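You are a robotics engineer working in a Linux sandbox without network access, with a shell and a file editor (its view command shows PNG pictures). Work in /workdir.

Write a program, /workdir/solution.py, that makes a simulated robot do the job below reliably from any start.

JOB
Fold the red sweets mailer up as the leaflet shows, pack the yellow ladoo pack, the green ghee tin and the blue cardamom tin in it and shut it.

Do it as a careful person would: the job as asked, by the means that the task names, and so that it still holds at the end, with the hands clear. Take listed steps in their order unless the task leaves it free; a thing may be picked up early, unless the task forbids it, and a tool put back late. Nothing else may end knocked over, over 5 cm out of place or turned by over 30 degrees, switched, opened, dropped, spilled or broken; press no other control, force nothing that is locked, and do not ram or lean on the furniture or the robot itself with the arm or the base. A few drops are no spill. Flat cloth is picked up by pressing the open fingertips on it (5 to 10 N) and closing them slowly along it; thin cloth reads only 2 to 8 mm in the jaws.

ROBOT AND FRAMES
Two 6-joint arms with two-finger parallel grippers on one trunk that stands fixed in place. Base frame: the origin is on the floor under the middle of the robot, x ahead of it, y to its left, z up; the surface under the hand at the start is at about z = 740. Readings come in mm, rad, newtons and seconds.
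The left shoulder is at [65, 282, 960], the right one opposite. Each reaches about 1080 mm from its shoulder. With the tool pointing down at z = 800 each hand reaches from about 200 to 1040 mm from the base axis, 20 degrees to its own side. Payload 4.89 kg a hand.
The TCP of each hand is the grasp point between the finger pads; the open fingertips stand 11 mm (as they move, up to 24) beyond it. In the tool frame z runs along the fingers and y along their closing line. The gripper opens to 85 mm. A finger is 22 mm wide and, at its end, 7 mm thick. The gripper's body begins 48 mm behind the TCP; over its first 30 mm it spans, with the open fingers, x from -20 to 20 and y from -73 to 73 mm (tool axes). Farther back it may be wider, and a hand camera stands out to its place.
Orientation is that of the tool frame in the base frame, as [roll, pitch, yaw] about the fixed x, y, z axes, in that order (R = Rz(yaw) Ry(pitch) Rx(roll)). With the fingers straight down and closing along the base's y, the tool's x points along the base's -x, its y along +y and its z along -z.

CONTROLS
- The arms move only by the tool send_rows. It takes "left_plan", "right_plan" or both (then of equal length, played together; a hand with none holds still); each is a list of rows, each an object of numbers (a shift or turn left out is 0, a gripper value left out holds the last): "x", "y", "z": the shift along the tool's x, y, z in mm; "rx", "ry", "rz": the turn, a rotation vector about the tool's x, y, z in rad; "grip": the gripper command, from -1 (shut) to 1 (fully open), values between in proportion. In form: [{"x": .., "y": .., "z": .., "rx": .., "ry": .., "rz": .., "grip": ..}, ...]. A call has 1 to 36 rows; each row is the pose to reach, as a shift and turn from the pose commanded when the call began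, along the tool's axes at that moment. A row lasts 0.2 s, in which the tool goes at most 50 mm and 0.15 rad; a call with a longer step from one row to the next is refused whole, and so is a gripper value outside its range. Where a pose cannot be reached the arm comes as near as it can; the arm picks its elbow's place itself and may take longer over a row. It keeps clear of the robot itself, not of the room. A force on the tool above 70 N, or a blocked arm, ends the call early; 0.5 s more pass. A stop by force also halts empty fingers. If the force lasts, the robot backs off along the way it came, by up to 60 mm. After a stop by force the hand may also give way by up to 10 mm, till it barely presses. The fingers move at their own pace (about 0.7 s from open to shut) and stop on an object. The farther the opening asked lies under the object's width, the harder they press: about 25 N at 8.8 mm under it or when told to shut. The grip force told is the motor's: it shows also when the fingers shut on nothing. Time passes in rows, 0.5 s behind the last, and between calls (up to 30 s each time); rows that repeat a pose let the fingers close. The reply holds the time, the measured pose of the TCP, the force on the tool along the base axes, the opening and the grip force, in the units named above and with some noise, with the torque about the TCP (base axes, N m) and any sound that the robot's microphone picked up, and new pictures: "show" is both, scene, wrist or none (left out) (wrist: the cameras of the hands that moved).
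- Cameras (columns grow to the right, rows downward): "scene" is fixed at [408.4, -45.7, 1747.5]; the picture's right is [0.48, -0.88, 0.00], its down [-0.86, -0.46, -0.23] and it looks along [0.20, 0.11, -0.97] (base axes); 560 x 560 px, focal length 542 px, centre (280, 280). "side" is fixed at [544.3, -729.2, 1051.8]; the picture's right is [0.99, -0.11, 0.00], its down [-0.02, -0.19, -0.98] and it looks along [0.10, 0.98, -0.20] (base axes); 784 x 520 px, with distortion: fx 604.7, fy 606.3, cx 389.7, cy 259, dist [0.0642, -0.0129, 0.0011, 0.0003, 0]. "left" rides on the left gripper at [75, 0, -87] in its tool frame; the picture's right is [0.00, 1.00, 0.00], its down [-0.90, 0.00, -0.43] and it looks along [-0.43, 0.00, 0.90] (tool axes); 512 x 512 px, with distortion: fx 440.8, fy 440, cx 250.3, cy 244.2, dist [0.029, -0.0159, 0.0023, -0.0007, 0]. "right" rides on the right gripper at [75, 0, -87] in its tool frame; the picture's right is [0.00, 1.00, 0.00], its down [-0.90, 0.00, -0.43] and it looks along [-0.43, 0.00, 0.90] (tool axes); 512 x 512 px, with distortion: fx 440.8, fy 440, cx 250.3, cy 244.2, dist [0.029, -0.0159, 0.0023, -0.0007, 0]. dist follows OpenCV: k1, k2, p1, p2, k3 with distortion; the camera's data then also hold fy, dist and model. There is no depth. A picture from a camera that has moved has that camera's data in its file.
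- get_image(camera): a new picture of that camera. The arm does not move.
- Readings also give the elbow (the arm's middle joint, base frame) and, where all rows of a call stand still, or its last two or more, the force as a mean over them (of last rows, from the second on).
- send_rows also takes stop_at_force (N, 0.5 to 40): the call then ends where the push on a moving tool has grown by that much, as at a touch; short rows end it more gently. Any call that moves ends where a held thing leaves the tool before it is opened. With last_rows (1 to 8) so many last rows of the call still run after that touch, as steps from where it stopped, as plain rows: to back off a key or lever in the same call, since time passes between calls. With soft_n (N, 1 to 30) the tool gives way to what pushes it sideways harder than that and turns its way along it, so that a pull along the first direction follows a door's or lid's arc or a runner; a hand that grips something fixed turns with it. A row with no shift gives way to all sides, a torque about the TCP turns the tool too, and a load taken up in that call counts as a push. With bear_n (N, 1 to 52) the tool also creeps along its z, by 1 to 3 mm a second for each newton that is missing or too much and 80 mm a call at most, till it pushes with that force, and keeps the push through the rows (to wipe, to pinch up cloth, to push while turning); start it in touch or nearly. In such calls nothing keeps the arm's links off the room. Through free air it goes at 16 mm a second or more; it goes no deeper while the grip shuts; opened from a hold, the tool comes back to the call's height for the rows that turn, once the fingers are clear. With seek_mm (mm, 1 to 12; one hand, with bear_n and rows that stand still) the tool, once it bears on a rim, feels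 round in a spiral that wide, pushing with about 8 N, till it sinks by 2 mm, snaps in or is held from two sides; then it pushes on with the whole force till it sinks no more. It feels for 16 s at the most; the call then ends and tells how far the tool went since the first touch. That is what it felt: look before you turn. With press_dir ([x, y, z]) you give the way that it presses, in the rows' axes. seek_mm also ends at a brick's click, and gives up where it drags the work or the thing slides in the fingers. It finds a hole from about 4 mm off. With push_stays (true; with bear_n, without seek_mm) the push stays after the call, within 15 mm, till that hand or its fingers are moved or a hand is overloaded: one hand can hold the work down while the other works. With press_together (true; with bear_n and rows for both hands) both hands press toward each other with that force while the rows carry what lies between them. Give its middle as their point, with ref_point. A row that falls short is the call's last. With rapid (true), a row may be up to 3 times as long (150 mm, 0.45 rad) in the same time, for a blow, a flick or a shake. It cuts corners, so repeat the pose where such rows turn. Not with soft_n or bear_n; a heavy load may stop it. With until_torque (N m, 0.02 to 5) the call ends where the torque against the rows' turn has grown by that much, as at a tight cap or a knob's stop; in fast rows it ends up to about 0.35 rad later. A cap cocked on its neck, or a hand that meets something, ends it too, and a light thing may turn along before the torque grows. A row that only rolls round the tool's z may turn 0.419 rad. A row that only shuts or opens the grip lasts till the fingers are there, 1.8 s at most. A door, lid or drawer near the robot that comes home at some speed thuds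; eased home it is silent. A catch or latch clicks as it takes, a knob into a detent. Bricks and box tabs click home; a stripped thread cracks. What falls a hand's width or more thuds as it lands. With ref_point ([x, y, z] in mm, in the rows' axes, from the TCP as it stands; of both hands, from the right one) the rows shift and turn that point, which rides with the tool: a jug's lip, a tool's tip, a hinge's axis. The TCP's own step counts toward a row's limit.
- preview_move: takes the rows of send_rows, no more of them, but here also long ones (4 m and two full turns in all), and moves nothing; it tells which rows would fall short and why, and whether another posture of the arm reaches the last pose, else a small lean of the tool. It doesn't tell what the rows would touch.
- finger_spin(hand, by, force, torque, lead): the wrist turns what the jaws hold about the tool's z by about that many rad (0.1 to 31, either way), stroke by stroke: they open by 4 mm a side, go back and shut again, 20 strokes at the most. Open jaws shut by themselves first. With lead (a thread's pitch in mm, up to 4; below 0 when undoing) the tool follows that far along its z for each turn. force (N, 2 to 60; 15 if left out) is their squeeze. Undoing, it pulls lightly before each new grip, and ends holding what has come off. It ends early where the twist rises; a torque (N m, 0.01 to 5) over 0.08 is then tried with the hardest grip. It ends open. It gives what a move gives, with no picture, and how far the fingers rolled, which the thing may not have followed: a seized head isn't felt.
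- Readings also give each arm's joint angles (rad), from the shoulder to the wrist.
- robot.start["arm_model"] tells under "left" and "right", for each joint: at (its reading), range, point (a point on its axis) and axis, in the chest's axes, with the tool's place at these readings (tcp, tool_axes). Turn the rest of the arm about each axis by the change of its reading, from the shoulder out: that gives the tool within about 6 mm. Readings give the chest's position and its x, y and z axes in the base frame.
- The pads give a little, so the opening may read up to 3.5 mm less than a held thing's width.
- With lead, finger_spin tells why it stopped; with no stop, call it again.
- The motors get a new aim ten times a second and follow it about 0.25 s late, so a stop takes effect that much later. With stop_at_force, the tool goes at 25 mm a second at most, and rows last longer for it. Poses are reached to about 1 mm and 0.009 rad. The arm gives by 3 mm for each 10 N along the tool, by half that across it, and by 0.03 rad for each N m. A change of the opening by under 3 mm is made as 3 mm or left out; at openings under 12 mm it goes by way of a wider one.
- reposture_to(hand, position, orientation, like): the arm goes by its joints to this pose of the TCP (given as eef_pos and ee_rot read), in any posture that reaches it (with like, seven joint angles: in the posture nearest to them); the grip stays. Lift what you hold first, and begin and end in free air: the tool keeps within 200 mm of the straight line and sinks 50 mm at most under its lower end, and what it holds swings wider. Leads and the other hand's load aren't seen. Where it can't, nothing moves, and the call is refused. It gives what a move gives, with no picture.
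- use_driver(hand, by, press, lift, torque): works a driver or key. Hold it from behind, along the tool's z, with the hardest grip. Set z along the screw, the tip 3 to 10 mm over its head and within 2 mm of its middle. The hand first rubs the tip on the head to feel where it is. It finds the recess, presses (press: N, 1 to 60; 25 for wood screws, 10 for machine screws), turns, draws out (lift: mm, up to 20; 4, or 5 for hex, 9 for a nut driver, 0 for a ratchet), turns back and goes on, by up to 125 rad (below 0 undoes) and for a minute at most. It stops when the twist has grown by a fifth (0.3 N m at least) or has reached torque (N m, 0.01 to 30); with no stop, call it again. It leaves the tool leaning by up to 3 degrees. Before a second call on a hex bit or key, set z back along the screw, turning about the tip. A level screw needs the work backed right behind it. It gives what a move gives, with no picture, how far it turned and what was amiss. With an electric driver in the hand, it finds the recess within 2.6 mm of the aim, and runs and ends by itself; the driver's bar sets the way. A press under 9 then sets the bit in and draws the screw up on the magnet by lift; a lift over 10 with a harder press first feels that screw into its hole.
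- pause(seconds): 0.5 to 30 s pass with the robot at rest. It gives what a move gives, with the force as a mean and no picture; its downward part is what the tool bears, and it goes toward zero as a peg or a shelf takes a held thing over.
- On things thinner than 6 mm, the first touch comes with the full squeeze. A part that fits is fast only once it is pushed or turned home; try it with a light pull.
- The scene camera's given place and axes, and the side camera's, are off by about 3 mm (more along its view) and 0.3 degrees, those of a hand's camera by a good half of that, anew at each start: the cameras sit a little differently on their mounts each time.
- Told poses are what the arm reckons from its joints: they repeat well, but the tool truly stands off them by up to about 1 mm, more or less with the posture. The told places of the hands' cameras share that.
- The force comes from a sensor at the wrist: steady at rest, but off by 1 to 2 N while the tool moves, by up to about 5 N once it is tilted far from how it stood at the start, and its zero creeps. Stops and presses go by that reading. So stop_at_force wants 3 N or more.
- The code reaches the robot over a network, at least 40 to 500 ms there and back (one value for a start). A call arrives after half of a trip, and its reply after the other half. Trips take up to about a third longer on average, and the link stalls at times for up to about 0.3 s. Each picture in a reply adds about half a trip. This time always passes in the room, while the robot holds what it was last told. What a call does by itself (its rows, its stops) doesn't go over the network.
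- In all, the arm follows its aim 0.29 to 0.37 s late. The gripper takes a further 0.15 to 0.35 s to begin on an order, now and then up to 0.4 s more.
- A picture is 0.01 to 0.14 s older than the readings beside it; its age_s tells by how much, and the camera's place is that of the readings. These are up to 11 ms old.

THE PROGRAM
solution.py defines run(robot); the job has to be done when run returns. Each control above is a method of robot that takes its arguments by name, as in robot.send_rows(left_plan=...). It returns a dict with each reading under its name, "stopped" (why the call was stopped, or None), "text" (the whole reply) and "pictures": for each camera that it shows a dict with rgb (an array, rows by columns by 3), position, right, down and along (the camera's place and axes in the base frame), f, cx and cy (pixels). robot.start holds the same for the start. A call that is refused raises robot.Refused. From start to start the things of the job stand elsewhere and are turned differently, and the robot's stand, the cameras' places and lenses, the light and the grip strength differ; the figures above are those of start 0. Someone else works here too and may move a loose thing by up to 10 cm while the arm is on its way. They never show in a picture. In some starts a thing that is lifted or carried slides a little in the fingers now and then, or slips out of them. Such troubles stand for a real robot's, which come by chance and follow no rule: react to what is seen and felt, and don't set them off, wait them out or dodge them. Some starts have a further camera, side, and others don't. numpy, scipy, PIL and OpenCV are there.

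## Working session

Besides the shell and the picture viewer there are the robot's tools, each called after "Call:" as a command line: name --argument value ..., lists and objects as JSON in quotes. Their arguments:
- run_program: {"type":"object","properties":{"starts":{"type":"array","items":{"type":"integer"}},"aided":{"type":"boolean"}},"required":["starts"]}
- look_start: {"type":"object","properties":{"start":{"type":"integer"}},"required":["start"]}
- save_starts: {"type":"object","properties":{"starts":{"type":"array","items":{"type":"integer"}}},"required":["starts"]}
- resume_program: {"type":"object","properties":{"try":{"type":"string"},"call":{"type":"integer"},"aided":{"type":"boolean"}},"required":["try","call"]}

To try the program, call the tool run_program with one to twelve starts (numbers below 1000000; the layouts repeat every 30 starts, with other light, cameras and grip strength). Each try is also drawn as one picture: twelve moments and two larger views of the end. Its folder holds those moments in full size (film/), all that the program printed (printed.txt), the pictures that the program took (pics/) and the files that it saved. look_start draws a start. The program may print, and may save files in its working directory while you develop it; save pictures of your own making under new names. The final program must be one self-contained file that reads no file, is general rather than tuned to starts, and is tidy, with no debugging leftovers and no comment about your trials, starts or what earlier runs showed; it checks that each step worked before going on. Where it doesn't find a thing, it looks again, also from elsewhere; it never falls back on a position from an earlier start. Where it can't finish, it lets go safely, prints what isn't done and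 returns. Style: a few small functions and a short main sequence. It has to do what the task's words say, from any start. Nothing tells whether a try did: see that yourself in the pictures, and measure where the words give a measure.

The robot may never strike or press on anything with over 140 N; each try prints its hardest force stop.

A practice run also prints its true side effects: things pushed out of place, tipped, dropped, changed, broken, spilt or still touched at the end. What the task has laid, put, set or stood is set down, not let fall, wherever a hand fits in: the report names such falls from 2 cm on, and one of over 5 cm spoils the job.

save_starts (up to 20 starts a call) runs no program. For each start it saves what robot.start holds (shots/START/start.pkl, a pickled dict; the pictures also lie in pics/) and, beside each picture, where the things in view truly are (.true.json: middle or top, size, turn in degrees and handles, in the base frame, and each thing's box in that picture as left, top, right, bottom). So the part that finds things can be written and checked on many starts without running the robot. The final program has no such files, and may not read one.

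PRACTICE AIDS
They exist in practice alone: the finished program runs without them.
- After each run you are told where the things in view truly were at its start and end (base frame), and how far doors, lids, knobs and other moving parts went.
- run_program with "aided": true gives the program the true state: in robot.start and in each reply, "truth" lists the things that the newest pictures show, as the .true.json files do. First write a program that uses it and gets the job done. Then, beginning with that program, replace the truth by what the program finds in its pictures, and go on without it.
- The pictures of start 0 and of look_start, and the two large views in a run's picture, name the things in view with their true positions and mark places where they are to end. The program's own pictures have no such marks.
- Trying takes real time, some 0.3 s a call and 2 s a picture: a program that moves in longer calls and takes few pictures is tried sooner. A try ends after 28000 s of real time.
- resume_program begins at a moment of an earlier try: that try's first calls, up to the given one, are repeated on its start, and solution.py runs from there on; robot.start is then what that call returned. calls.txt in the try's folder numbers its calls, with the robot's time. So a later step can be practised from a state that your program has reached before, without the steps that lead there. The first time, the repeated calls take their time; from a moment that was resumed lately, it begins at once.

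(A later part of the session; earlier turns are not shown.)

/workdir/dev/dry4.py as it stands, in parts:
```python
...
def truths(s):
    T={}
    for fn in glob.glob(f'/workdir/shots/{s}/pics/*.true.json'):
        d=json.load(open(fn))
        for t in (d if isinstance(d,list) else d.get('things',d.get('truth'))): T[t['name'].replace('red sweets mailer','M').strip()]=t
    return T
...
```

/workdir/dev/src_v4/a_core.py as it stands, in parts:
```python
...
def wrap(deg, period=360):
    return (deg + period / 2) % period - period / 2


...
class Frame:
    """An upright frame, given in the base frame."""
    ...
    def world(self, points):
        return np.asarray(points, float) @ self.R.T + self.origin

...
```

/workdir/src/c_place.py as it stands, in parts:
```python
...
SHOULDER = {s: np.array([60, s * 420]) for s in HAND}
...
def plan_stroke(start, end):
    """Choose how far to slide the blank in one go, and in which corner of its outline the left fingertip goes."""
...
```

Call:
run_program --starts '[33,37,41,51,58,35]' --aided true

```text
start 33: the program ran to its end; ended at 128 s after 57 calls; force stops 0; side effects: none; picture: runs/058_start33/film.png
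truly, at the start (base frame, mm): red sweets mailer middle [445.0, 250.0, 753.0], turned -107.0 degrees; yellow ladoo pack middle [559.0, -184.0, 770.0], turned -87.0 degrees; red sweets mailer inside top [449.0, 249.0, 755.0], turned -107.0 degrees; green ghee tin middle [590.0, -48.0, 770.0], turned -143.0 degrees; blue cardamom tin middle [351.0, -177.0, 767.0], turned -26.0 degrees; red sweets mailer left lid wing middle [648.0, 298.0, 753.0], turned to 0.0 degrees (shut 90.0, open 0.0); red sweets mailer left back ear middle [564.0, 335.0, 753.0], turned to 0.0 degrees (shut 90.0, open 0.0); red sweets mailer lid middle [617.0, 198.0, 753.0], turned to 0.0 degrees (shut 90.0, open 0.0); red sweets mailer tuck flap middle [698.0, 173.0, 753.0], turned to 0.0 degrees (shut 90.0, open 0.0); teal t-shirt middle [878.0, 490.0, 775.0], its own corners (two of the hem, then the upper outer ends) [[797.0, 495.0, 742.0], [873.0, 513.0, 741.0], [894.0, 392.0, 741.0], [817.0, 563.0, 743.0]], the middle of its top edge [970.0, 437.0, 742.0], 17% lying open; red sweets mailer left inner wall middle [502.0, 436.0, 753.0], turned to -0.0 degrees (shut 90.0, open 0.0); red sweets mailer left wall top middle [492.0, 403.0, 753.0], turned to -0.0 degrees (shut 90.0, open 0.0); red sweets mailer back wall middle [532.0, 223.0, 753.0], turned to -0.0 degrees (shut 90.0, open 0.0); red sweets mailer left outer wall middle [482.0, 370.0, 753.0], turned to 0.0 degrees (shut 90.0, open 0.0); red sweets mailer right lid wing middle [586.0, 97.0, 753.0], turned to 0.0 degrees (shut 90.0, open 0.0); red sweets mailer right back ear middle [496.0, 113.0, 753.0], turned to 0.0 degrees (shut 90.0, open 0.0)
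truly, at the end (base frame, mm): red sweets mailer middle [445.0, 250.0, 753.0], turned -107.0 degrees; yellow ladoo pack middle [559.0, -184.0, 770.0], turned -87.0 degrees; red sweets mailer inside top [449.0, 249.0, 755.0], turned -107.0 degrees; green ghee tin middle [622.0, -121.0, 770.0], turned -12.0 degrees; blue cardamom tin middle [351.0, -177.0, 767.0], turned -26.0 degrees; mailer leaflet middle [868.0, 10.0, 873.0], turned -88.0 degrees; red sweets mailer right lid wing middle [586.0, 97.0, 753.0], turned to 0.0 degrees (shut 90.0, open 0.0); red sweets mailer right back ear middle [496.0, 113.0, 753.0], turned to 0.0 degrees (shut 90.0, open 0.0); pale packing board middle [524.0, 150.0, 746.0], turned -90.0 degrees; red sweets mailer right inner wall middle [388.0, 64.0, 753.0], turned to -0.0 degrees (shut 90.0, open 0.0); red sweets mailer tuck flap middle [698.0, 173.0, 753.0], turned to 0.0 degrees (shut 90.0, open 0.0); red sweets mailer right wall top middle [398.0, 97.0, 753.0], turned to -0.0 degrees (shut 90.0, open 0.0); red sweets mailer lid middle [617.0, 198.0, 753.0], turned to 0.0 degrees (shut 90.0, open 0.0); red sweets mailer right outer wall middle [408.0, 130.0, 753.0], turned to 0.0 degrees (shut 90.0, open 0.0); red sweets mailer back wall middle [532.0, 223.0, 753.0], turned to -0.0 degrees (shut 90.0, open 0.0)
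truly, parts that move: red sweets mailer left lid wing turns from 90 (shut) to 0 (open) degrees: 0 at the start, 0 to 0 on the way, 0 at the end; red sweets mailer left back ear turns from 90 (shut) to 0 (open) degrees: 0 at the start, 0 to 0 on the way, 0 at the end; red sweets mailer lid turns from 90 (shut) to 0 (open) degrees: 0 at the start, 0 to 0 on the way, 0 at the end; red sweets mailer tuck flap turns from 90 (shut) to 0 (open) degrees: 0 at the start, 0 to 0 on the way, 0 at the end; red sweets mailer left inner wall turns from 90 (shut) to 0 (open) degrees: -0 at the start, -0 to -0 on the way, -0 at the end; red sweets mailer left wall top turns from 90 (shut) to 0 (open) degrees: -0 at the start, -0 to -0 on the way, -0 at the end; red sweets mailer back wall turns from 90 (shut) to 0 (open) degrees: -0 at the start, -0 to -0 on the way, -0 at the end; red sweets mailer left outer wall turns from 90 (shut) to 0 (open) degrees: 0 at the start, 0 to 0 on the way, 0 at the end
not done: the green ghee tin can't be made out

start 37: the program ran to its end; ended at 765 s after 445 calls; force stops 0; side effects: none; picture: runs/058_start37/film.png
truly, at the start (base frame, mm): red sweets mailer middle [522.0, 244.0, 753.0], turned -73.0 degrees; yellow ladoo pack middle [443.0, -63.0, 770.0], turned -27.0 degrees; red sweets mailer inside top [526.0, 245.0, 755.0], turned -73.0 degrees; green ghee tin middle [442.0, -161.0, 764.0], turned -164.0 degrees; blue cardamom tin middle [705.0, -26.0, 767.0], turned 17.0 degrees; red sweets mailer left lid wing middle [664.0, 397.0, 753.0], turned to 0.0 degrees (shut 90.0, open 0.0); red sweets mailer left back ear middle [574.0, 381.0, 753.0], turned to 0.0 degrees (shut 90.0, open 0.0); red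 sweets mailer lid middle [694.0, 296.0, 753.0], turned to 0.0 degrees (shut 90.0, open 0.0); red sweets mailer tuck flap middle [775.0, 321.0, 753.0], turned to 0.0 degrees (shut 90.0, open 0.0); red sweets mailer left wall top middle [476.0, 397.0, 753.0], turned to -0.0 degrees (shut 90.0, open 0.0); red sweets mailer left inner wall middle [466.0, 430.0, 753.0], turned to -0.0 degrees (shut 90.0, open 0.0); red sweets mailer left outer wall middle [486.0, 363.0, 753.0], turned to 0.0 degrees (shut 90.0, open 0.0); red sweets mailer back wall middle [609.0, 270.0, 753.0], turned to -0.0 degrees (shut 90.0, open 0.0); red sweets mailer right inner wall middle [578.0, 58.0, 753.0], turned to -0.0 degrees (shut 90.0, open 0.0); mailer leaflet middle [927.0, 52.0, 873.0], turned -88.0 degrees; teal t-shirt middle [928.0, 540.0, 775.0], its own corners (two of the hem, then the upper outer ends) [[847.0, 545.0, 742.0], [923.0, 563.0, 741.0], [944.0, 442.0, 741.0], [867.0, 613.0, 743.0]], the middle of its top edge [1020.0, 487.0, 742.0], 17% lying open
truly, at the end (base frame, mm): red sweets mailer middle [603.0, 142.0, 753.0], turned -89.0 degrees; yellow ladoo pack middle [608.0, 138.0, 773.0], turned 1.0 degrees; red sweets mailer inside top [607.0, 142.0, 755.0], turned -89.0 degrees; green ghee tin middle [595.0, 190.0, 773.0], turned -150.0 degrees; blue cardamom tin middle [598.0, 90.0, 770.0], turned 17.0 degrees; red sweets mailer right wall top middle [604.0, 52.0, 816.0], turned to 92.4 degrees (shut 90.0, open 0.0); red sweets mailer left wall top middle [602.0, 232.0, 816.0], turned to 91.5 degrees (shut 90.0, open 0.0); red sweets mailer right outer wall middle [604.0, 48.0, 785.0], turned to 89.6 degrees (shut 90.0, open 0.0); red sweets mailer left outer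 wall middle [602.0, 235.0, 785.0], turned to 89.6 degrees (shut 90.0, open 0.0); red sweets mailer right lid wing middle [604.0, 60.0, 791.0], turned to 89.0 degrees (shut 90.0, open 0.0); red sweets mailer right inner wall middle [604.0, 56.0, 785.0], turned to 86.9 degrees (shut 90.0, open 0.0); red sweets mailer right front ear middle [571.0, 51.0, 784.0], turned to 89.5 degrees (shut 90.0, open 0.0); red sweets mailer left lid wing middle [602.0, 224.0, 791.0], turned to 89.0 degrees (shut 90.0, open 0.0); red sweets mailer right back ear middle [636.0, 52.0, 783.0], turned to 89.5 degrees (shut 90.0, open 0.0); red sweets mailer left inner wall middle [602.0, 228.0, 785.0], turned to 87.8 degrees (shut 90.0, open 0.0); red sweets mailer left front ear middle [569.0, 232.0, 784.0], turned to 89.5 degrees (shut 90.0, open 0.0)
truly, parts that move: red sweets mailer left lid wing turns from 90 (shut) to 0 (open) degrees: 0 at the start, -0.2 to 95.6 on the way, 89 at the end; red sweets mailer left back ear turns from 90 (shut) to 0 (open) degrees: 0 at the start, 0 to 170.3 on the way, 89.5 at the end; red sweets mailer lid turns from 90 (shut) to 0 (open) degrees: 0 at the start, -48 to 91.1 on the way, 91.1 at the end; red sweets mailer tuck flap turns from 90 (shut) to 0 (open) degrees: 0 at the start, -0.1 to 119 on the way, 88.5 at the end; red sweets mailer left wall top turns from 90 (shut) to 0 (open) degrees: -0 at the start, -0 to 99 on the way, 91.5 at the end; red sweets mailer left inner wall turns from 90 (shut) to 0 (open) degrees: -0 at the start, -0 to 110.2 on the way, 87.8 at the end; red sweets mailer left outer wall turns from 90 (shut) to 0 (open) degrees: 0 at the start, 0 to 90.5 on the way, 89.6 at the end; red sweets mailer back wall turns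 from 90 (shut) to 0 (open) degrees: -0 at the start, -0 to 92.3 on the way, 91.2 at the end

start 41: the program ran to its end; ended at 757 s after 436 calls; force stops 0; side effects: none; picture: runs/058_start41/film.png
truly, at the start (base frame, mm): red sweets mailer middle [552.0, 186.0, 753.0], turned -91.0 degrees; yellow ladoo pack middle [718.0, -103.0, 770.0], turned 78.0 degrees; red sweets mailer inside top [556.0, 186.0, 755.0], turned -91.0 degrees; green ghee tin middle [605.0, -98.0, 770.0], turned -152.0 degrees; blue cardamom tin middle [699.0, -244.0, 762.0], turned -26.0 degrees; red sweets mailer left back ear middle [643.0, 301.0, 753.0], turned to 0.0 degrees (shut 90.0, open 0.0); red sweets mailer left outer wall middle [554.0, 311.0, 753.0], turned to 0.0 degrees (shut 90.0, open 0.0); red sweets mailer left wall top middle [555.0, 346.0, 753.0], turned to -0.0 degrees (shut 90.0, open 0.0); red sweets mailer left lid wing middle [734.0, 289.0, 753.0], turned to 0.0 degrees (shut 90.0, open 0.0); red sweets mailer left inner wall middle [555.0, 380.0, 753.0], turned to -0.0 degrees (shut 90.0, open 0.0); red sweets mailer back wall middle [643.0, 185.0, 753.0], turned to -0.0 degrees (shut 90.0, open 0.0); red sweets mailer lid middle [732.0, 183.0, 753.0], turned to 0.0 degrees (shut 90.0, open 0.0); red sweets mailer left front ear middle [465.0, 304.0, 753.0], turned to -0.0 degrees (shut 90.0, open 0.0); pale packing board middle [634.0, 110.0, 746.0], turned -91.0 degrees; red sweets mailer front wall middle [462.0, 188.0, 753.0], turned to 0.0 degrees (shut 90.0, open 0.0); red sweets mailer tuck flap middle [817.0, 182.0, 753.0], turned to 0.0 degrees (shut 90.0, open 0.0)
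truly, at the end (base frame, mm): red sweets mailer middle [602.0, 142.0, 753.0], turned -89.0 degrees; yellow ladoo pack middle [604.0, 139.0, 773.0], turned 1.0 degrees; red sweets mailer inside top [606.0, 142.0, 755.0], turned -89.0 degrees; green ghee tin middle [593.0, 191.0, 773.0], turned -154.0 degrees; blue cardamom tin middle [595.0, 89.0, 770.0], turned -34.0 degrees; red sweets mailer right wall top middle [604.0, 52.0, 816.0], turned to 93.0 degrees (shut 90.0, open 0.0); red sweets mailer left wall top middle [600.0, 232.0, 817.0], turned to 89.2 degrees (shut 90.0, open 0.0); red sweets mailer right outer wall middle [604.0, 49.0, 785.0], turned to 89.6 degrees (shut 90.0, open 0.0); red sweets mailer left outer wall middle [600.0, 236.0, 785.0], turned to 89.6 degrees (shut 90.0, open 0.0); red sweets mailer right lid wing middle [605.0, 60.0, 791.0], turned to 89.0 degrees (shut 90.0, open 0.0); red sweets mailer right front ear middle [571.0, 51.0, 784.0], turned to 89.5 degrees (shut 90.0, open 0.0); red sweets mailer right inner wall middle [604.0, 56.0, 785.0], turned to 86.3 degrees (shut 90.0, open 0.0); red sweets mailer left lid wing middle [601.0, 225.0, 791.0], turned to 89.0 degrees (shut 90.0, open 0.0); red sweets mailer right back ear middle [636.0, 53.0, 783.0], turned to 89.5 degrees (shut 90.0, open 0.0); red sweets mailer left inner wall middle [600.0, 229.0, 786.0], turned to 90.1 degrees (shut 90.0, open 0.0); red sweets mailer left front ear middle [567.0, 232.0, 784.0], turned to 89.5 degrees (shut 90.0, open 0.0)
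truly, parts that move: red sweets mailer left back ear turns from 90 (shut) to 0 (open) degrees: 0 at the start, 0 to 170.6 on the way, 89.5 at the end; red sweets mailer left outer wall turns from 90 (shut) to 0 (open) degrees: 0 at the start, 0 to 90.6 on the way, 89.6 at the end; red sweets mailer left wall top turns from 90 (shut) to 0 (open) degrees: -0 at the start, -0 to 92 on the way, 89.2 at the end; red sweets mailer left lid wing turns from 90 (shut) to 0 (open) degrees: 0 at the start, -0.7 to 96.2 on the way, 89 at the end; red sweets mailer left inner wall turns from 90 (shut) to 0 (open) degrees: -0 at the start, -0 to 106.6 on the way, 90.1 at the end; red sweets mailer back wall turns from 90 (shut) to 0 (open) degrees: -0 at the start, -0 to 92.3 on the way, 91.1 at the end; red sweets mailer lid turns from 90 (shut) to 0 (open) degrees: 0 at the start, -49.7 to 91.2 on the way, 91.2 at the end; red sweets mailer left front ear turns from 90 (shut) to 0 (open) degrees: -0 at the start, -3.1 to 172 on the way, 89.5 at the end

start 51: the program ran to its end; ended at 146 s after 81 calls; force stops 0; side effects: none; picture: runs/058_start51/film.png
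truly, at the start (base frame, mm): red sweets mailer middle [660.0, 258.0, 753.0], turned -35.0 degrees; yellow ladoo pack middle [737.0, -28.0, 770.0], turned 30.0 degrees; red sweets mailer inside top [662.0, 261.0, 755.0], turned -35.0 degrees; green ghee tin middle [544.0, -75.0, 770.0], turned 16.0 degrees; blue cardamom tin middle [590.0, 17.0, 767.0], turned -123.0 degrees; red sweets mailer left inner wall middle [501.0, 371.0, 753.0], turned to -0.0 degrees (shut 90.0, open 0.0); red sweets mailer left wall top middle [529.0, 351.0, 753.0], turned to -0.0 degrees (shut 90.0, open 0.0); red sweets mailer left back ear middle [617.0, 398.0, 753.0], turned to 0.0 degrees (shut 90.0, open 0.0); red sweets mailer left outer wall middle [558.0, 330.0, 753.0], turned to 0.0 degrees (shut 90.0, open 0.0); red sweets mailer left lid wing middle [678.0, 466.0, 753.0], turned to 0.0 degrees (shut 90.0, open 0.0); red sweets mailer left front ear middle [513.0, 253.0, 753.0], turned to -0.0 degrees (shut 90.0, open 0.0); red sweets mailer back wall middle [712.0, 332.0, 753.0], turned to -0.0 degrees (shut 90.0, open 0.0); red sweets mailer lid middle [764.0, 404.0, 753.0], turned to 0.0 degrees (shut 90.0, open 0.0); red sweets mailer front wall middle [607.0, 184.0, 753.0], turned to 0.0 degrees (shut 90.0, open 0.0); red sweets mailer tuck flap middle [813.0, 474.0, 753.0], turned to 0.0 degrees (shut 90.0, open 0.0); red sweets mailer right front ear middle [702.0, 118.0, 753.0], turned to -0.0 degrees (shut 90.0, open 0.0)
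truly, at the end (base frame, mm): red sweets mailer middle [652.0, 199.0, 754.0], turned -62.0 degrees; yellow ladoo pack middle [767.0, -94.0, 770.0], turned 0.0 degrees; red sweets mailer inside top [655.0, 200.0, 755.0], turned -62.0 degrees; green ghee tin middle [542.0, -84.0, 770.0], turned 16.0 degrees; blue cardamom tin middle [592.0, -147.0, 767.0], turned -123.0 degrees; red sweets mailer front wall middle [572.0, 157.0, 754.0], turned to -0.1 degrees (shut 90.0, open 0.0); red sweets mailer right front ear middle [627.0, 54.0, 754.0], turned to 0.0 degrees (shut 90.0, open 0.0); pale packing board middle [674.0, 128.0, 746.0], turned -90.0 degrees; red sweets mailer right back ear middle [785.0, 137.0, 754.0], turned to 0.0 degrees (shut 90.0, open 0.0); red sweets mailer right outer wall middle [710.0, 88.0, 754.0], turned to 0.0 degrees (shut 90.0, open 0.0); red sweets mailer left front ear middle [519.0, 260.0, 754.0], turned to 0.0 degrees (shut 90.0, open 0.0); red sweets mailer back wall middle [732.0, 241.0, 754.0], turned to 0.0 degrees (shut 90.0, open 0.0); red sweets mailer right wall top middle [726.0, 57.0, 754.0], turned to 0.0 degrees (shut 90.0, open 0.0); red sweets mailer right inner wall middle [742.0, 26.0, 754.0], turned to 0.0 degrees (shut 90.0, open 0.0); red sweets mailer right lid wing middle [860.0, 189.0, 754.0], turned to 0.0 degrees (shut 90.0, open 0.0); red sweets mailer left outer wall middle [594.0, 309.0, 754.0], turned to 0.0 degrees (shut 90.0, open 0.0)
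truly, parts that move: red sweets mailer left inner wall turns from 90 (shut) to 0 (open) degrees: -0 at the start, -0 to -0 on the way, 0 at the end; red sweets mailer left wall top turns from 90 (shut) to 0 (open) degrees: -0 at the start, -0 to -0 on the way, 0 at the end; red sweets mailer left back ear turns from 90 (shut) to 0 (open) degrees: 0 at the start, 0 to 0 on the way, -0 at the end; red sweets mailer left outer wall turns from 90 (shut) to 0 (open) degrees: 0 at the start, 0 to 0 on the way, 0 at the end; red sweets mailer left lid wing turns from 90 (shut) to 0 (open) degrees: 0 at the start, 0 to 0 on the way, 0 at the end; red sweets mailer left front ear turns from 90 (shut) to 0 (open) degrees: -0 at the start, -0 to -0 on the way, 0 at the end; red sweets mailer back wall turns from 90 (shut) to 0 (open) degrees: -0 at the start, -0 to -0 on the way, 0 at the end; red sweets mailer lid turns from 90 (shut) to 0 (open) degrees: 0 at the start, 0 to 0.1 on the way, 0.1 at the end
not done: a hand can't reach its place

start 58: the program ran to its end; ended at 856 s after 442 calls; force stops 0; side effects: none; picture: runs/058_start58/film.png
truly, at the start (base frame, mm): red sweets mailer middle [498.0, 226.0, 753.0], turned -90.0 degrees; yellow ladoo pack middle [691.0, -29.0, 770.0], turned 122.0 degrees; red sweets mailer inside top [502.0, 226.0, 755.0], turned -90.0 degrees; green ghee tin middle [523.0, -39.0, 770.0], turned 141.0 degrees; blue cardamom tin middle [572.0, -209.0, 759.0], turned -2.0 degrees; red sweets mailer left wall top middle [499.0, 386.0, 753.0], turned to -0.0 degrees (shut 90.0, open 0.0); red sweets mailer left outer wall middle [499.0, 351.0, 753.0], turned to 0.0 degrees (shut 90.0, open 0.0);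 red sweets mailer left inner wall middle [499.0, 420.0, 753.0], turned to -0.0 degrees (shut 90.0, open 0.0); red sweets mailer left back ear middle [588.0, 342.0, 753.0], turned to 0.0 degrees (shut 90.0, open 0.0); red sweets mailer left front ear middle [410.0, 342.0, 753.0], turned to -0.0 degrees (shut 90.0, open 0.0); red sweets mailer left lid wing middle [679.0, 330.0, 753.0], turned to 0.0 degrees (shut 90.0, open 0.0); red sweets mailer back wall middle [589.0, 225.0, 753.0], turned to -0.0 degrees (shut 90.0, open 0.0); red sweets mailer front wall middle [408.0, 226.0, 753.0], turned to 0.0 degrees (shut 90.0, open 0.0); red sweets mailer lid middle [678.0, 225.0, 753.0], turned to 0.0 degrees (shut 90.0, open 0.0); pale packing board middle [581.0, 150.0, 746.0], turned -90.0 degrees; red sweets mailer tuck flap middle [763.0, 225.0, 753.0], turned to 0.0 degrees (shut 90.0, open 0.0)
truly, at the end (base frame, mm): red sweets mailer middle [602.0, 144.0, 753.0], turned -89.0 degrees; yellow ladoo pack middle [605.0, 140.0, 773.0], turned -179.0 degrees; red sweets mailer inside top [606.0, 144.0, 755.0], turned -89.0 degrees; green ghee tin middle [594.0, 191.0, 773.0], turned 142.0 degrees; blue cardamom tin middle [597.0, 91.0, 770.0], turned 172.0 degrees; red sweets mailer right wall top middle [604.0, 54.0, 816.0], turned to 92.2 degrees (shut 90.0, open 0.0); red sweets mailer left wall top middle [601.0, 234.0, 816.0], turned to 92.3 degrees (shut 90.0, open 0.0); red sweets mailer right outer wall middle [604.0, 50.0, 785.0], turned to 89.6 degrees (shut 90.0, open 0.0); red sweets mailer right lid wing middle [604.0, 62.0, 791.0], turned to 89.0 degrees (shut 90.0, open 0.0); red sweets mailer left outer wall middle [601.0, 238.0, 785.0], turned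 to 89.6 degrees (shut 90.0, open 0.0); red sweets mailer right inner wall middle [603.0, 58.0, 785.0], turned to 87.2 degrees (shut 90.0, open 0.0); red sweets mailer right front ear middle [570.0, 53.0, 784.0], turned to 89.6 degrees (shut 90.0, open 0.0); red sweets mailer right back ear middle [636.0, 54.0, 783.0], turned to 89.5 degrees (shut 90.0, open 0.0); red sweets mailer left lid wing middle [602.0, 226.0, 791.0], turned to 89.0 degrees (shut 90.0, open 0.0); red sweets mailer left inner wall middle [601.0, 230.0, 785.0], turned to 87.0 degrees (shut 90.0, open 0.0); red sweets mailer left front ear middle [568.0, 234.0, 784.0], turned to 89.5 degrees (shut 90.0, open 0.0)
truly, parts that move: red sweets mailer left wall top turns from 90 (shut) to 0 (open) degrees: -0 at the start, -0 to 98.9 on the way, 92.3 at the end; red sweets mailer left outer wall turns from 90 (shut) to 0 (open) degrees: 0 at the start, 0 to 90.4 on the way, 89.6 at the end; red sweets mailer left inner wall turns from 90 (shut) to 0 (open) degrees: -0 at the start, -0 to 109.5 on the way, 87 at the end; red sweets mailer left back ear turns from 90 (shut) to 0 (open) degrees: 0 at the start, 0 to 170.9 on the way, 89.5 at the end; red sweets mailer left front ear turns from 90 (shut) to 0 (open) degrees: -0 at the start, -8.1 to 172 on the way, 89.5 at the end; red sweets mailer left lid wing turns from 90 (shut) to 0 (open) degrees: 0 at the start, 0 to 96.9 on the way, 89 at the end; red sweets mailer back wall turns from 90 (shut) to 0 (open) degrees: -0 at the start, -0 to 92.3 on the way, 91.1 at the end; red sweets mailer front wall turns from 90 (shut) to 0 (open) degrees: 0 at the start, 0 to 138.8 on the way, 89.3 at the end

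start 35: the program ran to its end; ended at 65 s after 35 calls; force stops 0; side effects: none; picture: runs/058_start35/film.png
truly, at the start (base frame, mm): red sweets mailer middle [439.0, 138.0, 753.0], turned -90.0 degrees; yellow ladoo pack middle [607.0, -160.0, 770.0], turned 36.0 degrees; red sweets mailer inside top [443.0, 138.0, 755.0], turned -90.0 degrees; green ghee tin middle [496.0, -148.0, 770.0], turned 122.0 degrees; blue cardamom tin middle [432.0, -302.0, 759.0], turned 179.0 degrees; red sweets mailer back wall middle [529.0, 139.0, 753.0], turned to -0.0 degrees (shut 90.0, open 0.0); red sweets mailer lid middle [618.0, 139.0, 753.0], turned to 0.0 degrees (shut 90.0, open 0.0); red sweets mailer left back ear middle [527.0, 255.0, 753.0], turned to 0.0 degrees (shut 90.0, open 0.0); pale packing board middle [522.0, 64.0, 746.0], turned -90.0 degrees; red sweets mailer left lid wing middle [618.0, 245.0, 753.0], turned to 0.0 degrees (shut 90.0, open 0.0); red sweets mailer right back ear middle [529.0, 22.0, 753.0], turned to 0.0 degrees (shut 90.0, open 0.0); red sweets mailer left outer wall middle [438.0, 263.0, 753.0], turned to 0.0 degrees (shut 90.0, open 0.0); red sweets mailer right lid wing middle [620.0, 34.0, 753.0], turned to 0.0 degrees (shut 90.0, open 0.0); red sweets mailer tuck flap middle [703.0, 140.0, 753.0], turned to 0.0 degrees (shut 90.0, open 0.0); red sweets mailer left wall top middle [437.0, 298.0, 753.0], turned to -0.0 degrees (shut 90.0, open 0.0); red sweets mailer right outer wall middle [440.0, 13.0, 753.0], turned to 0.0 degrees (shut 90.0, open 0.0)
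truly, at the end (base frame, mm): red sweets mailer middle [439.0, 138.0, 753.0], turned -90.0 degrees; yellow ladoo pack middle [607.0, -160.0, 770.0], turned 36.0 degrees; red sweets mailer inside top [443.0, 138.0, 755.0], turned -90.0 degrees; green ghee tin middle [496.0, -148.0, 770.0], turned 122.0 degrees; blue cardamom tin middle [432.0, -302.0, 759.0], turned 179.0 degrees; red sweets mailer right inner wall middle [440.0, -56.0, 753.0], turned to -0.0 degrees (shut 90.0, open 0.0); red sweets mailer right wall top middle [440.0, -22.0, 753.0], turned to -0.0 degrees (shut 90.0, open 0.0); red sweets mailer right outer wall middle [440.0, 13.0, 753.0], turned to 0.0 degrees (shut 90.0, open 0.0); red sweets mailer right back ear middle [529.0, 22.0, 753.0], turned to 0.0 degrees (shut 90.0, open 0.0); red sweets mailer right lid wing middle [620.0, 34.0, 753.0], turned to 0.0 degrees (shut 90.0, open 0.0); pale packing board middle [522.0, 64.0, 746.0], turned -90.0 degrees; red sweets mailer right front ear middle [350.0, 21.0, 753.0], turned to -0.0 degrees (shut 90.0, open 0.0); red sweets mailer back wall middle [529.0, 139.0, 753.0], turned to -0.0 degrees (shut 90.0, open 0.0); red sweets mailer lid middle [618.0, 139.0, 753.0], turned to 0.0 degrees (shut 90.0, open 0.0); red sweets mailer front wall middle [348.0, 137.0, 753.0], turned to 0.0 degrees (shut 90.0, open 0.0); mailer leaflet middle [859.0, -4.0, 873.0], turned -91.0 degrees
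truly, parts that move: red sweets mailer back wall turns from 90 (shut) to 0 (open) degrees: -0 at the start, -0 to -0 on the way, -0 at the end; red sweets mailer lid turns from 90 (shut) to 0 (open) degrees: 0 at the start, 0 to 0 on the way, 0 at the end; red sweets mailer left back ear turns from 90 (shut) to 0 (open) degrees: 0 at the start, 0 to 0 on the way, 0 at the end; red sweets mailer left lid wing turns from 90 (shut) to 0 (open) degrees: 0 at the start, 0 to 0 on the way, 0 at the end; red sweets mailer right back ear turns from 90 (shut) to 0 (open) degrees: 0 at the start, 0 to 0 on the way, 0 at the end; red sweets mailer left outer wall turns from 90 (shut) to 0 (open) degrees: 0 at the start, 0 to 0 on the way, 0 at the end; red sweets mailer right lid wing turns from 90 (shut) to 0 (open) degrees: 0 at the start, 0 to 0 on the way, 0 at the end; red sweets mailer tuck flap turns from 90 (shut) to 0 (open) degrees: 0 at the start, 0 to 0 on the way, 0 at the end
not done: the green ghee tin can't be made out
```

```bash
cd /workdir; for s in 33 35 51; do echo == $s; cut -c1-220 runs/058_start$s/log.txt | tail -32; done
```

```text
== 33
   board 65.9000015258789
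   blank 79.19999694824219
   fit 95.9 [383.7, 316.3]
   room 13.8
   room -35.2
   good 13.3 [591.1, -48.3, 770.0] 0.0
   gap 45.2
   msg[20]: stopped in row 7 (right hand): the held thing left the tool; the commanded pose is now the measured one
[21] over: M[445,250,753] y-107.0 t0  | L[0,0,0] R[0,0,0]
   good 16.8 [518.6, -59.0, 766.9] 6.7
   gap 43.7
   msg[31]: heard: thud | stopped in row 9 (right hand): the held thing left the tool; the commanded pose is now the measured one
[32] over: M[445,250,753] y-107.0 t0  | L[0,-1,0] R[0,0,0]
   good 485.7 [562.6, -158.5, 802.9] 33.7
   good 484.1 [563.3, -158.7, 804.4] 34.3
   good 491.8 [561.3, -158.5, 801.4] 31.6
[51] gave up: M[445,250,753] y-107.0 t0  | L[0,0,0] R[1,0,0]
GAVE UP the green ghee tin can't be made out
mounts {1: [0.0, 0.0, 0.0, 0.0, 0.0, 0.0], -1: [0.0, 0.0, 0.0, 0.0, 0.0, 0.0]}
== 35
   board 56.400001525878906
   blank 84.0
   fit 97.3 [460.1, 282.9]
   room 2.1
   room -47.5
   good 357.3 [613.7, -153.4, 663.3] 46.6
   good 360.3 [609.1, -157.1, 679.7] 43.7
   good 359.4 [610.1, -156.6, 677.1] 44.0
[29] gave up: M[439,138,753] y-90.0 t0  | L[2,1,2] R[0,0,0]
GAVE UP the green ghee tin can't be made out
mounts {1: [0.0, 0.0, 0.0, 0.0, 0.0, 0.0], -1: [0.0, 0.0, 0.0, 0.0, 0.0, 0.0]}
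== 51
   fit 72.3 [234.1, 173.9]
   room -58.4
   good 11.0 [736.9, -29.4, 770.0] 0.0
   gap 45.2
[21] over: M[660,258,753] y-35.0 t0  | L[-1,0,0] R[-1,1,0]
   down [0.3, 0.5, 0.4] [-1.3, -0.5, 1.4]
[26] put: M[660,258,753] y-35.0 t0  | L[-2,0,0] R[0,0,0]
   room -2.9
   good 10.1 [543.6, -75.6, 770.0] 0.0
   gap 45.2
[39] over: M[660,258,753] y-35.0 t0  | L[-1,0,-1] R[0,0,1]
   down [-0.2, -0.3, -0.1] [-0.1, 0.5, 1.2]
[44] put: M[660,258,753] y-35.0 t0  | L[-1,0,0] R[0,0,0]
   room -84.7
   good 11.6 [588.5, 16.1, 767.0] 0.0
   gap 39.6
[57] over: M[660,258,753] y-35.0 t0  | L[-1,0,0] R[0,0,1]
   down [0.1, 0.1, 0.2] [0.3, -0.7, 1.3]
[62] put: M[660,258,753] y-35.0 t0  | L[-2,0,0] R[0,0,0]
   corner [1, 1, 0] 54.8 7.6
[65] caught: M[661,256,753] y-35.0 t0  | L[-1,2,1] R[0,-1,0]
[67] slid: M[651,198,754] y-62.0 t0  | L[-3,2,6] R[1,0,0]
   blank 68.9000015258789
   fit 72.3 [333.6, 143.4]
   room 3.4
   room 7.5
   room 8.9
   corner [1, -1, 0] 27.8 7.6
   msg[74]: left hand out of reach, approached as far as the arm can: row 13 (row 13: the arm would meet the other arm; short by 21.0 mm and 0.052 rad) | right hand out of reach, approached as far as the arm can: row 13 
[75] gave up: M[652,199,754] y-62.0 t0  | L[-1,1,0] R[0,0,0]
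GAVE UP a hand can't reach its place
mounts {1: [0.0, 0.0, 0.0, 0.0, 0.0, 0.0], -1: [0.0, 0.0, 0.0, 0.0, 0.0, 0.0]}
```

```bash
cd /workdir && cat > dev/kept.py <<'EOF'
import sys, pickle, numpy as np, cv2
# python3 dev/kept.py out run:index[:view] ...
ims=[]
for a in sys.argv[2:]:
    run,i=a.split(':')[:2]; K=pickle.load(open(f'runs/{run}/kept.pkl','rb'))[int(i)]
    ims+=[p['rgb'] for p in K['pics']]
n=min(4,len(ims)); ims+=[ims[0]*0]*(-len(ims)%n)
im=np.vstack([np.hstack(ims[i:i+n]) for i in range(0,len(ims),n)])
cv2.imwrite(sys.argv[1],cv2.resize(im[...,::-1],None,fx=0.7,fy=0.7,interpolation=cv2.INTER_AREA))
EOF
python3 dev/kept.py v/a.png 058_start33:1 058_start33:2 058_start35:0; cat dev/goods.py | head -30; ls runs/058_start51/film runs/058_start51/pics | head -60
```

```text
import pickle,sys,numpy as np
sys.path.insert(0,'/workdir')
import solution as S
for d in sys.argv[1:]:
    print(d)
    for k in pickle.load(open(d+'/kept.pkl','rb'))[-9:]:
        T=k['truth'] or {}
        if 'M' in T and not isinstance(k['what'],str):
            b=S.Frame((*T['M']['centre'][:2],752),T['M']['yaw']+90)
            print(' ',k['n'],b.origin[:2],b.yaw,*[(g.name.split()[1],np.round(b.local(T[g.name]['centre'])).astype(int).tolist(),T[g.name].get('tilt')) for g in S.GOODS if g.name in T and abs(b.local(T[g.name]['centre'])[1])<90])
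runs/058_start51/film:
00_0s.png
01_19s.png
02_34s.png
03_42s.png
04_64s.png
05_73s.png
06_87s.png
07_101s.png
08_110s.png
09_123s.png
10_130s.png
11_146s.png

runs/058_start51/pics:
000_left.json
000_left.png
000_right.json
000_right.png
000_scene.json
000_scene.png
000_side.json
000_side.png
002_left.json
002_left.png
003_right.json
003_right.png
006_left.json
006_left.png
007_right.json
007_right.png
009_right.json
009_right.png
012_right.json
012_right.png
014_right.json
014_right.png
017_right.json
017_right.png
019_right.json
019_right.png
026_scene.json
026_scene.png
032_scene.json
032_scene.png
034_right.json
034_right.png
037_right.json
037_right.png
039_right.json
039_right.png
042_right.json
042_right.png
048_scene.json
048_scene.png
054_scene.json
054_scene.png
057_right.json
057_right.png
059_right.json
```

View /workdir/v/a.png

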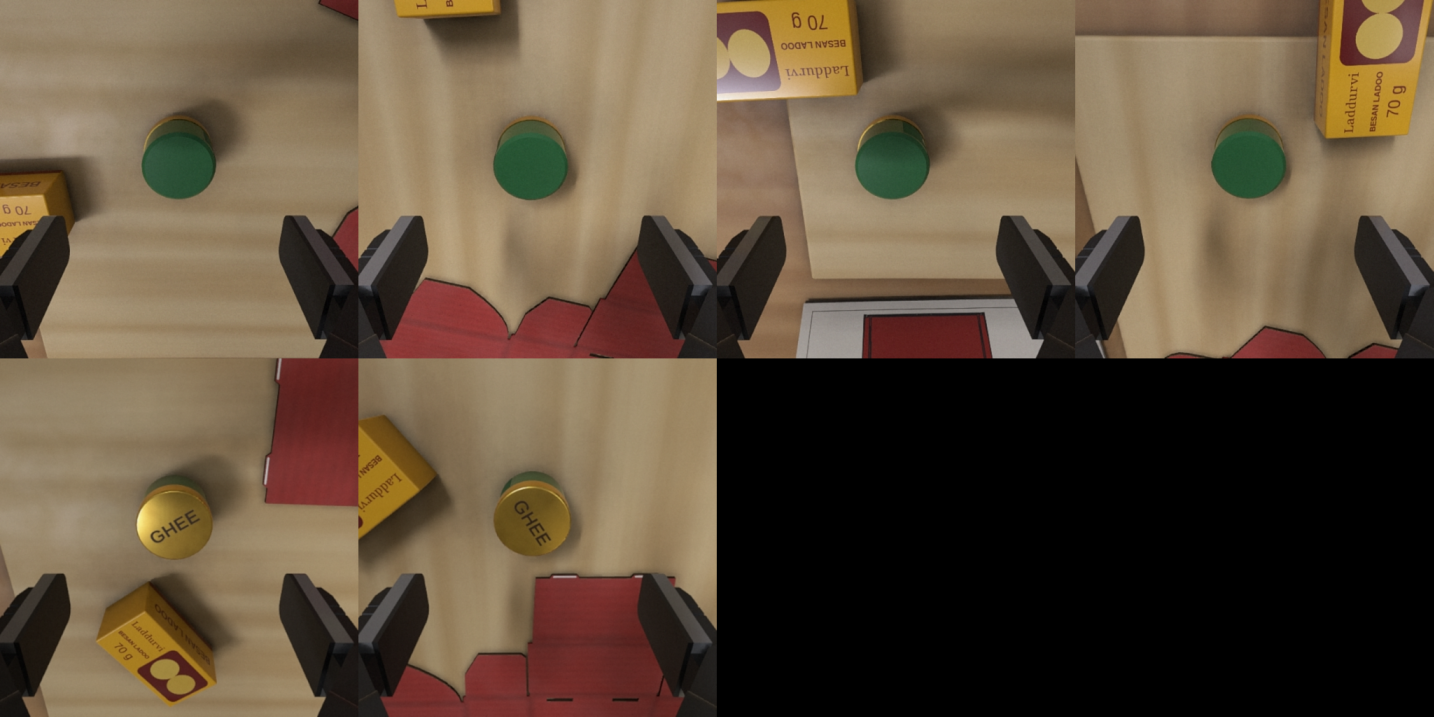

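```bash
cd /workdir && for f in runs/05[2-8]_start*/log.txt; do grep -B1 -A1 "left the tool" $f | grep -B2 "over:" | grep "left the tool" | sed "s|^|$f |" | cut -c1-150; done; for s in 37 41 58; do echo == $s; grep -n "ridge\|click\|covered\|CKPT\|error" runs/058_start$s/log.txt | cut -c1-90 | tr '\n' ';' | sed 's/  */ /g; s/Frame(([0-9.,-]*),[0-9.-]*)//g; s/msg\[[0-9]*\]: //g' | cut -c1-1800; echo; done; ls runs/058_start51/pics | grep scene.png | tr '\n' ' '
```

```text
runs/052_start28/log.txt    msg[20]: stopped in row 5 (right hand): the held thing left the tool; the commanded pose is now the measured one
runs/058_start33/log.txt    msg[20]: stopped in row 7 (right hand): the held thing left the tool; the commanded pose is now the measured one
runs/058_start33/log.txt    msg[31]: heard: thud | stopped in row 9 (right hand): the held thing left the tool; the commanded pose is now the measured
== 37
27:CKPT square 64 {'t': 101.3, 'mount': {1: [-0.44, -1.24, -0.91, 0.43, -0.27, -0.77], -1:;29: [71]  error -0.7 -0.5 0.4;36: [93]  error -0.0 -0.2 0.3;41: [104]  error 0.5 -0.1 0.2;48: [123]  error 1.2 -0.0 0.3;50: [131]  error 0.7 -0.9 0.4;55: [142]  error 1.2 -1.0 0.6;62: [161]  error 1.0 -0.9 0.3;64: [168]  error 1.3 -0.0 0.5;70: [188]  error 0.7 -0.6 -0.6;75: [200]  error 1.1 -0.3 -0.2;76:CKPT ends 200 {'t': 329.9, 'mount': {1: [-0.44, -1.24, -0.91, 0.43, -0.27, -0.77], -1: ;90: ridge 5.9 33.3 19.0 -2;92: heard: click, click;93: ridge 1.5 35.3 12.2 0;97: [249]  error -0.6 0.0 0.4;107: ridge 2.7 33.5 19.0 -2;109: heard: click, click;110: ridge -2.9 33.9 12.2 0;113:CKPT sides 286 {'t': 479.7, 'mount': {1: [-0.44, -1.24, -0.91, 0.43, -0.27, -0.77], -1;115: [289]  error 1.4 -1.0 0.2;120: [299]  error 1.1 -1.2 -0.1;121:CKPT placed 299 {'t': 501.3, 'mount': {1: [-0.44, -1.24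, -0.91, 0.43, -0.27, -0.77], -;125: [312]  error 1.5 -1.1 0.5;129: covered 28.0;139: [358]  error 1.4 -0.6 0.3;143: covered 0.0;147: [380]  error 1.2 -1.7 -0.1;151: covered 0.0;152:CKPT packed 389 {'t': 672.5, 'mount': {1: [-0.44, -1.24, -0.91, 0.43, -0.27, -0.77], -;154: [393]  error 1.4 -1.6 0.1;160: [404]  error 0.6 -1.1 0.2;176: [439]  error 0.8 -1.2 -0.3;

== 41
22:CKPT square 46 {'t': 70.3, 'mount': {1: [0.42, -0.71, -2.87, -0.17, 0.37, -0.49], -1: [;24: [53]  error -0.7 -0.6 0.3;31: [76]  error -1.5 -0.9 -0.2;36: [87]  error -1.7 -1.4 -0.1;43: [107]  error -0.3 -0.9 -0.3;45: [115]  error 0.6 -0.5 -0.3;50: [126]  error 0.3 0.5 -0.3;57: [144]  error 1.1 0.2 -0.3;59: [151]  error -0.1 -0.2 -0.4;65: [171]  error 0.1 -0.4 -0.3;70: [183]  error 0.1 0.2 -0.1;71:CKPT ends 183 {'t': 304.4, 'mount': {1: [0.42, -0.71, -2.87, -0.17, 0.37, -0.49], -1: [;89: ridge 5.1 33.0 19.0 -2;91: heard: click, click;92: ridge 0.2 34.0 13.0 0;96: [239]  error -1.0 -1.0 -0.2;105: heard: click, click;106: ridge 1.4 34.0 18.1 0;108: ridge -2.6 34.1 12.7 0;111:CKPT sides 277 {'t': 466.4, 'mount': {1: [0.42, -0.71, -2.87, -0.17, 0.37, -0.49], -1:;113: [280]  error 0.8 -0.2 0.7;118: [290]  error 0.5 -0.2 0.0;119:CKPT placed 290 {'t': 487.1, 'mount': {1: [0.42, -0.71, -2.87, -0.17, 0.37, -0.49], -1;123: [303]  error -0.2 -0.5 -0.3;127: covered 31.3;131: [325]  error 0.1 -0.3 -0.2;135: covered 0.0;145: [371]  error 0.2 -0.5 -0.2;149: covered 0.0;150:CKPT packed 380 {'t': 663.2, 'mount': {1: [0.42, -0.71, -2.87, -0.17, 0.37, -0.49], -1;152: [384]  error 0.2 -0.3 -0.1;158: [395]  error 1.2 -1.1 0.2;174: [430]  error 0.7 -0.7 0.2;

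== 58
27:CKPT square 64 {'t': 116.1, 'mount': {1: [-2.47, 0.58, -0.51, -1.2, -0.52, 0.04], -1: [;29: [71]  error 0.5 -0.1 -0.2;36: [93]  error -1.0 0.1 0.0;41: [104]  error -0.9 0.1 0.1;48: [121]  error 0.1 0.5 -0.1;50: [129]  error 0.4 0.1 0.0;55: [140]  error -0.2 0.1 0.1;62: [159]  error 1.4 0.3 0.2;64: [166]  error -0.3 0.3 -0.0;70: [186]  error -0.2 -0.1 -0.4;75: [198]  error -0.0 -0.3 -0.4;76:CKPT ends 198 {'t': 367.7, 'mount': {1: [-2.47, 0.58, -0.51, -1.2, -0.52, 0.04], -1: [0;91: heard: click, click;92: ridge 3.2 34.0 15.5 0;94: ridge 0.7 36.5 12.2 0;98: [247]  error -0.1 0.9 0.2;108: heard: click, click;109: ridge -1.0 34.5 15.6 0;111: ridge -2.5 33.4 12.6 0;114:CKPT sides 283 {'t': 529.9, 'mount': {1: [-2.47, 0.58, -0.51, -1.2, -0.52, 0.04], -1: ;116: [286]  error -0.6 -0.2 -0.8;121: [296]  error 0.8 -0.8 0.3;122:CKPT placed 296 {'t': 553.0, 'mount': {1: [-2.47, 0.58, -0.51, -1.2, -0.52, 0.04], -1:;126: [309]  error 1.0 -0.7 0.4;130: covered 31.6;134: [331]  error 0.4 -0.6 0.1;138: covered 0.0;148: [377]  error -0.0 -0.4 0.2;152: covered 0.0;153:CKPT packed 386 {'t': 752.2, 'mount': {1: [-2.47, 0.58, -0.51, -1.2, -0.52, 0.04], -1:;155: [390]  error -0.4 -0.4 -0.1;161: [401]  error 0.9 -0.1 0.3;177: [436]  error 0.2 -0.5 -0.2;

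000_scene.png 026_scene.png 032_scene.png 048_scene.png 054_scene.png 071_scene.png 077_scene.png 081_scene.png 084_scene.png 093_scene.png 
```

```bash
cd /workdir && python3 - <<'EOF'
import cv2, numpy as np
ims=[cv2.imread(f'runs/058_start51/pics/{n}_scene.png')[60:400,20:400] for n in ('081','084','093')]
cv2.imwrite('v/a.png', cv2.resize(np.hstack(ims),None,fx=1.3,fy=1.3))
EOF
grep -h -A3 "corner" runs/0{52,54,58}_start*/log.txt | grep "corner\|slid:" | cut -c1-80 | paste - - | head -20
```

```text
   corner [1, 1, 0] 0.9 7.9	[31] slid: M[602,223,754] y-83.0 t0  | L[-1,-1,1] R[-1,0,-1]
   corner [1, 1, 0] -0.9 5.5	[31] slid: M[559,185,754] y-85.0 t0  | L[0,0,0] R[-1,0,0]
   corner [1, 1, 0] 54.3 7.5	[67] slid: M[612,201,753] y-77.0 t0  | L[0,2,1] R[2,0,5]
   corner [-1, 1, 0] 13.2 7.5	[76] slid: M[595,206,754] y-83.0 t0  | L[0,0,0] R[0,0,0]
   corner [1, 1, 0] -0.3 2.8	[61] slid: M[512,230,753] y-88.0 t0  | L[-1,0,0] R[-1,0,0]
   corner [1, 1, 0] -16.9 -0.0	[13] slid: M[461,231,754] y-91.0 t0  | L[0,0,0] R[0,0,0]
   corner [-1, 1, 0] 16.7 2.8	[31] slid: M[512,256,754] y-87.0 t0  | L[0,0,-1] R[0,0,-1]
   corner [1, 1, 0] -0.9 5.5	[31] slid: M[560,184,753] y-85.0 t0  | L[1,0,0] R[-1,0,0]
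   corner [1, 1, 0] 54.4 7.5	[49] slid: M[597,209,753] y-82.0 t0  | L[0,1,0] R[0,0,0]
   corner [1, 1, 0] -0.3 2.8	[49] slid: M[511,230,753] y-87.0 t0  | L[0,0,0] R[-3,0,4]
   corner [1, 1, 0] -16.9 0.0	[31] slid: M[462,231,753] y-91.0 t0  | L[0,0,0] R[-1,0,0]
   corner [-1, 1, 0] 16.7 2.8	[49] slid: M[512,256,753] y-87.0 t0  | L[-1,0,-1] R[0,0,0]
   corner [-1, 1, 0] 17.0 2.8	[49] slid: M[517,245,753] y-87.0 t0  | L[0,0,0] R[0,0,0]
   corner [1, 1, 0] -0.9 5.5	[31] slid: M[562,187,754] y-85.0 t0  | L[1,0,0] R[-1,0,0]
   corner [1, 1, 0] 54.8 7.6	[67] slid: M[651,198,754] y-62.0 t0  | L[-3,2,6] R[1,0,0]
   corner [1, -1, 0] 27.8 7.6	   corner [1, 1, 0] -0.3 3.0
[49] slid: M[518,230,753] y-87.0 t0  | L[1,-1,0] R[-2,0,2]	
```

View /workdir/v/a.png

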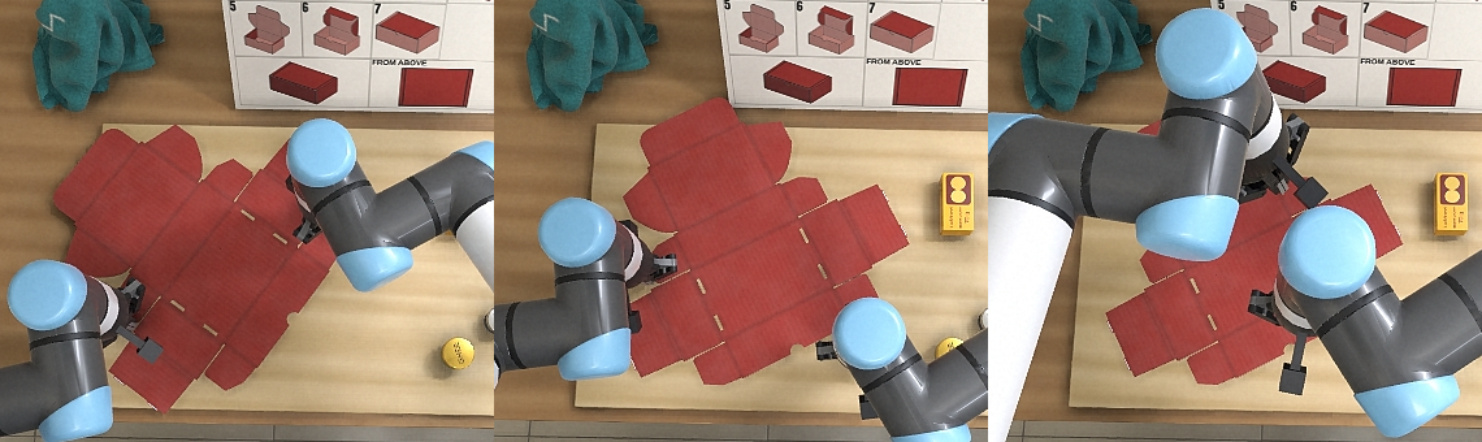

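```bash
cd /workdir && cat > dev/strokes.py <<'EOF'
import sys; sys.path.insert(0,'/workdir')
import numpy as np, solution as S
from dev.dry4 import truths
def info(way,corner):
    tips = {s: np.array([box.world(s * corner * (71, 149, 0))[:2] for box in way]) for s in S.HAND}
    reach = max(np.linalg.norm(tips[s] - S.SHOULDER[s], axis=1).max() for s in S.HAND)
    apart = min(np.linalg.norm(tips[s] + t * (S.SHOULDER[s] - tips[s]) - tips[-s], axis=1).min() for s in S.HAND for t in np.linspace(0, 1, 20))
    return f"{corner[:2].tolist()} {way[0].yaw:.0f}>{way[-1].yaw:.0f} reach {reach:.0f} apart {apart:.0f} dy {(tips[1]-tips[-1])[:,1].min():.0f}"
def go(name,box,bx,by):
    far = np.interp(bx, (524, 684), (0, 1)); x = bx - 54 - 26 * far
    place = S.Frame((x, min(by + 80, np.interp(x, (465, 510), (175, 245))), 752), 8 * far)
    o=[]
    for i in range(6):
        if np.linalg.norm(box.origin - place.origin) < 10 and abs(S.wrap(box.yaw - place.yaw)) < 4: break
        way,c=S.plan_stroke(box,place); o.append(info(way,c)); box=way[-1]
    print(name,' | '.join(o))
for s in (1,10,14,15,21,29):
    T=truths(s); b=T.get('pale packing board',{'centre':(600,100)})['centre']
    go(s,S.Frame((*T['M']['centre'][:2],752),S.wrap(T['M']['yaw']+90)),*b[:2])
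go('51b',S.Frame((652,199,752),27.8),674,128)
EOF
python3 -m dev.strokes
```

```text
1 [1, 1] -60>1 reach 726 apart 104 dy 26
10 [1, 1] -39>3 reach 663 apart 199 dy 142
14 [1, -1] 113>59 reach 733 apart 96 dy -32 | [-1, 1] 59>5 reach 881 apart 234 dy 32
15 [-1, -1] -93>-46 reach 816 apart 145 dy -102 | [1, 1] -46>0 reach 645 apart 225 dy 102
21 [1, 1] 55>8 reach 866 apart 322 dy 287
29 [-1, 1] 30>4 reach 804 apart 318 dy 187
51b [1, -1] 28>7 reach 887 apart 75 dy -277
```

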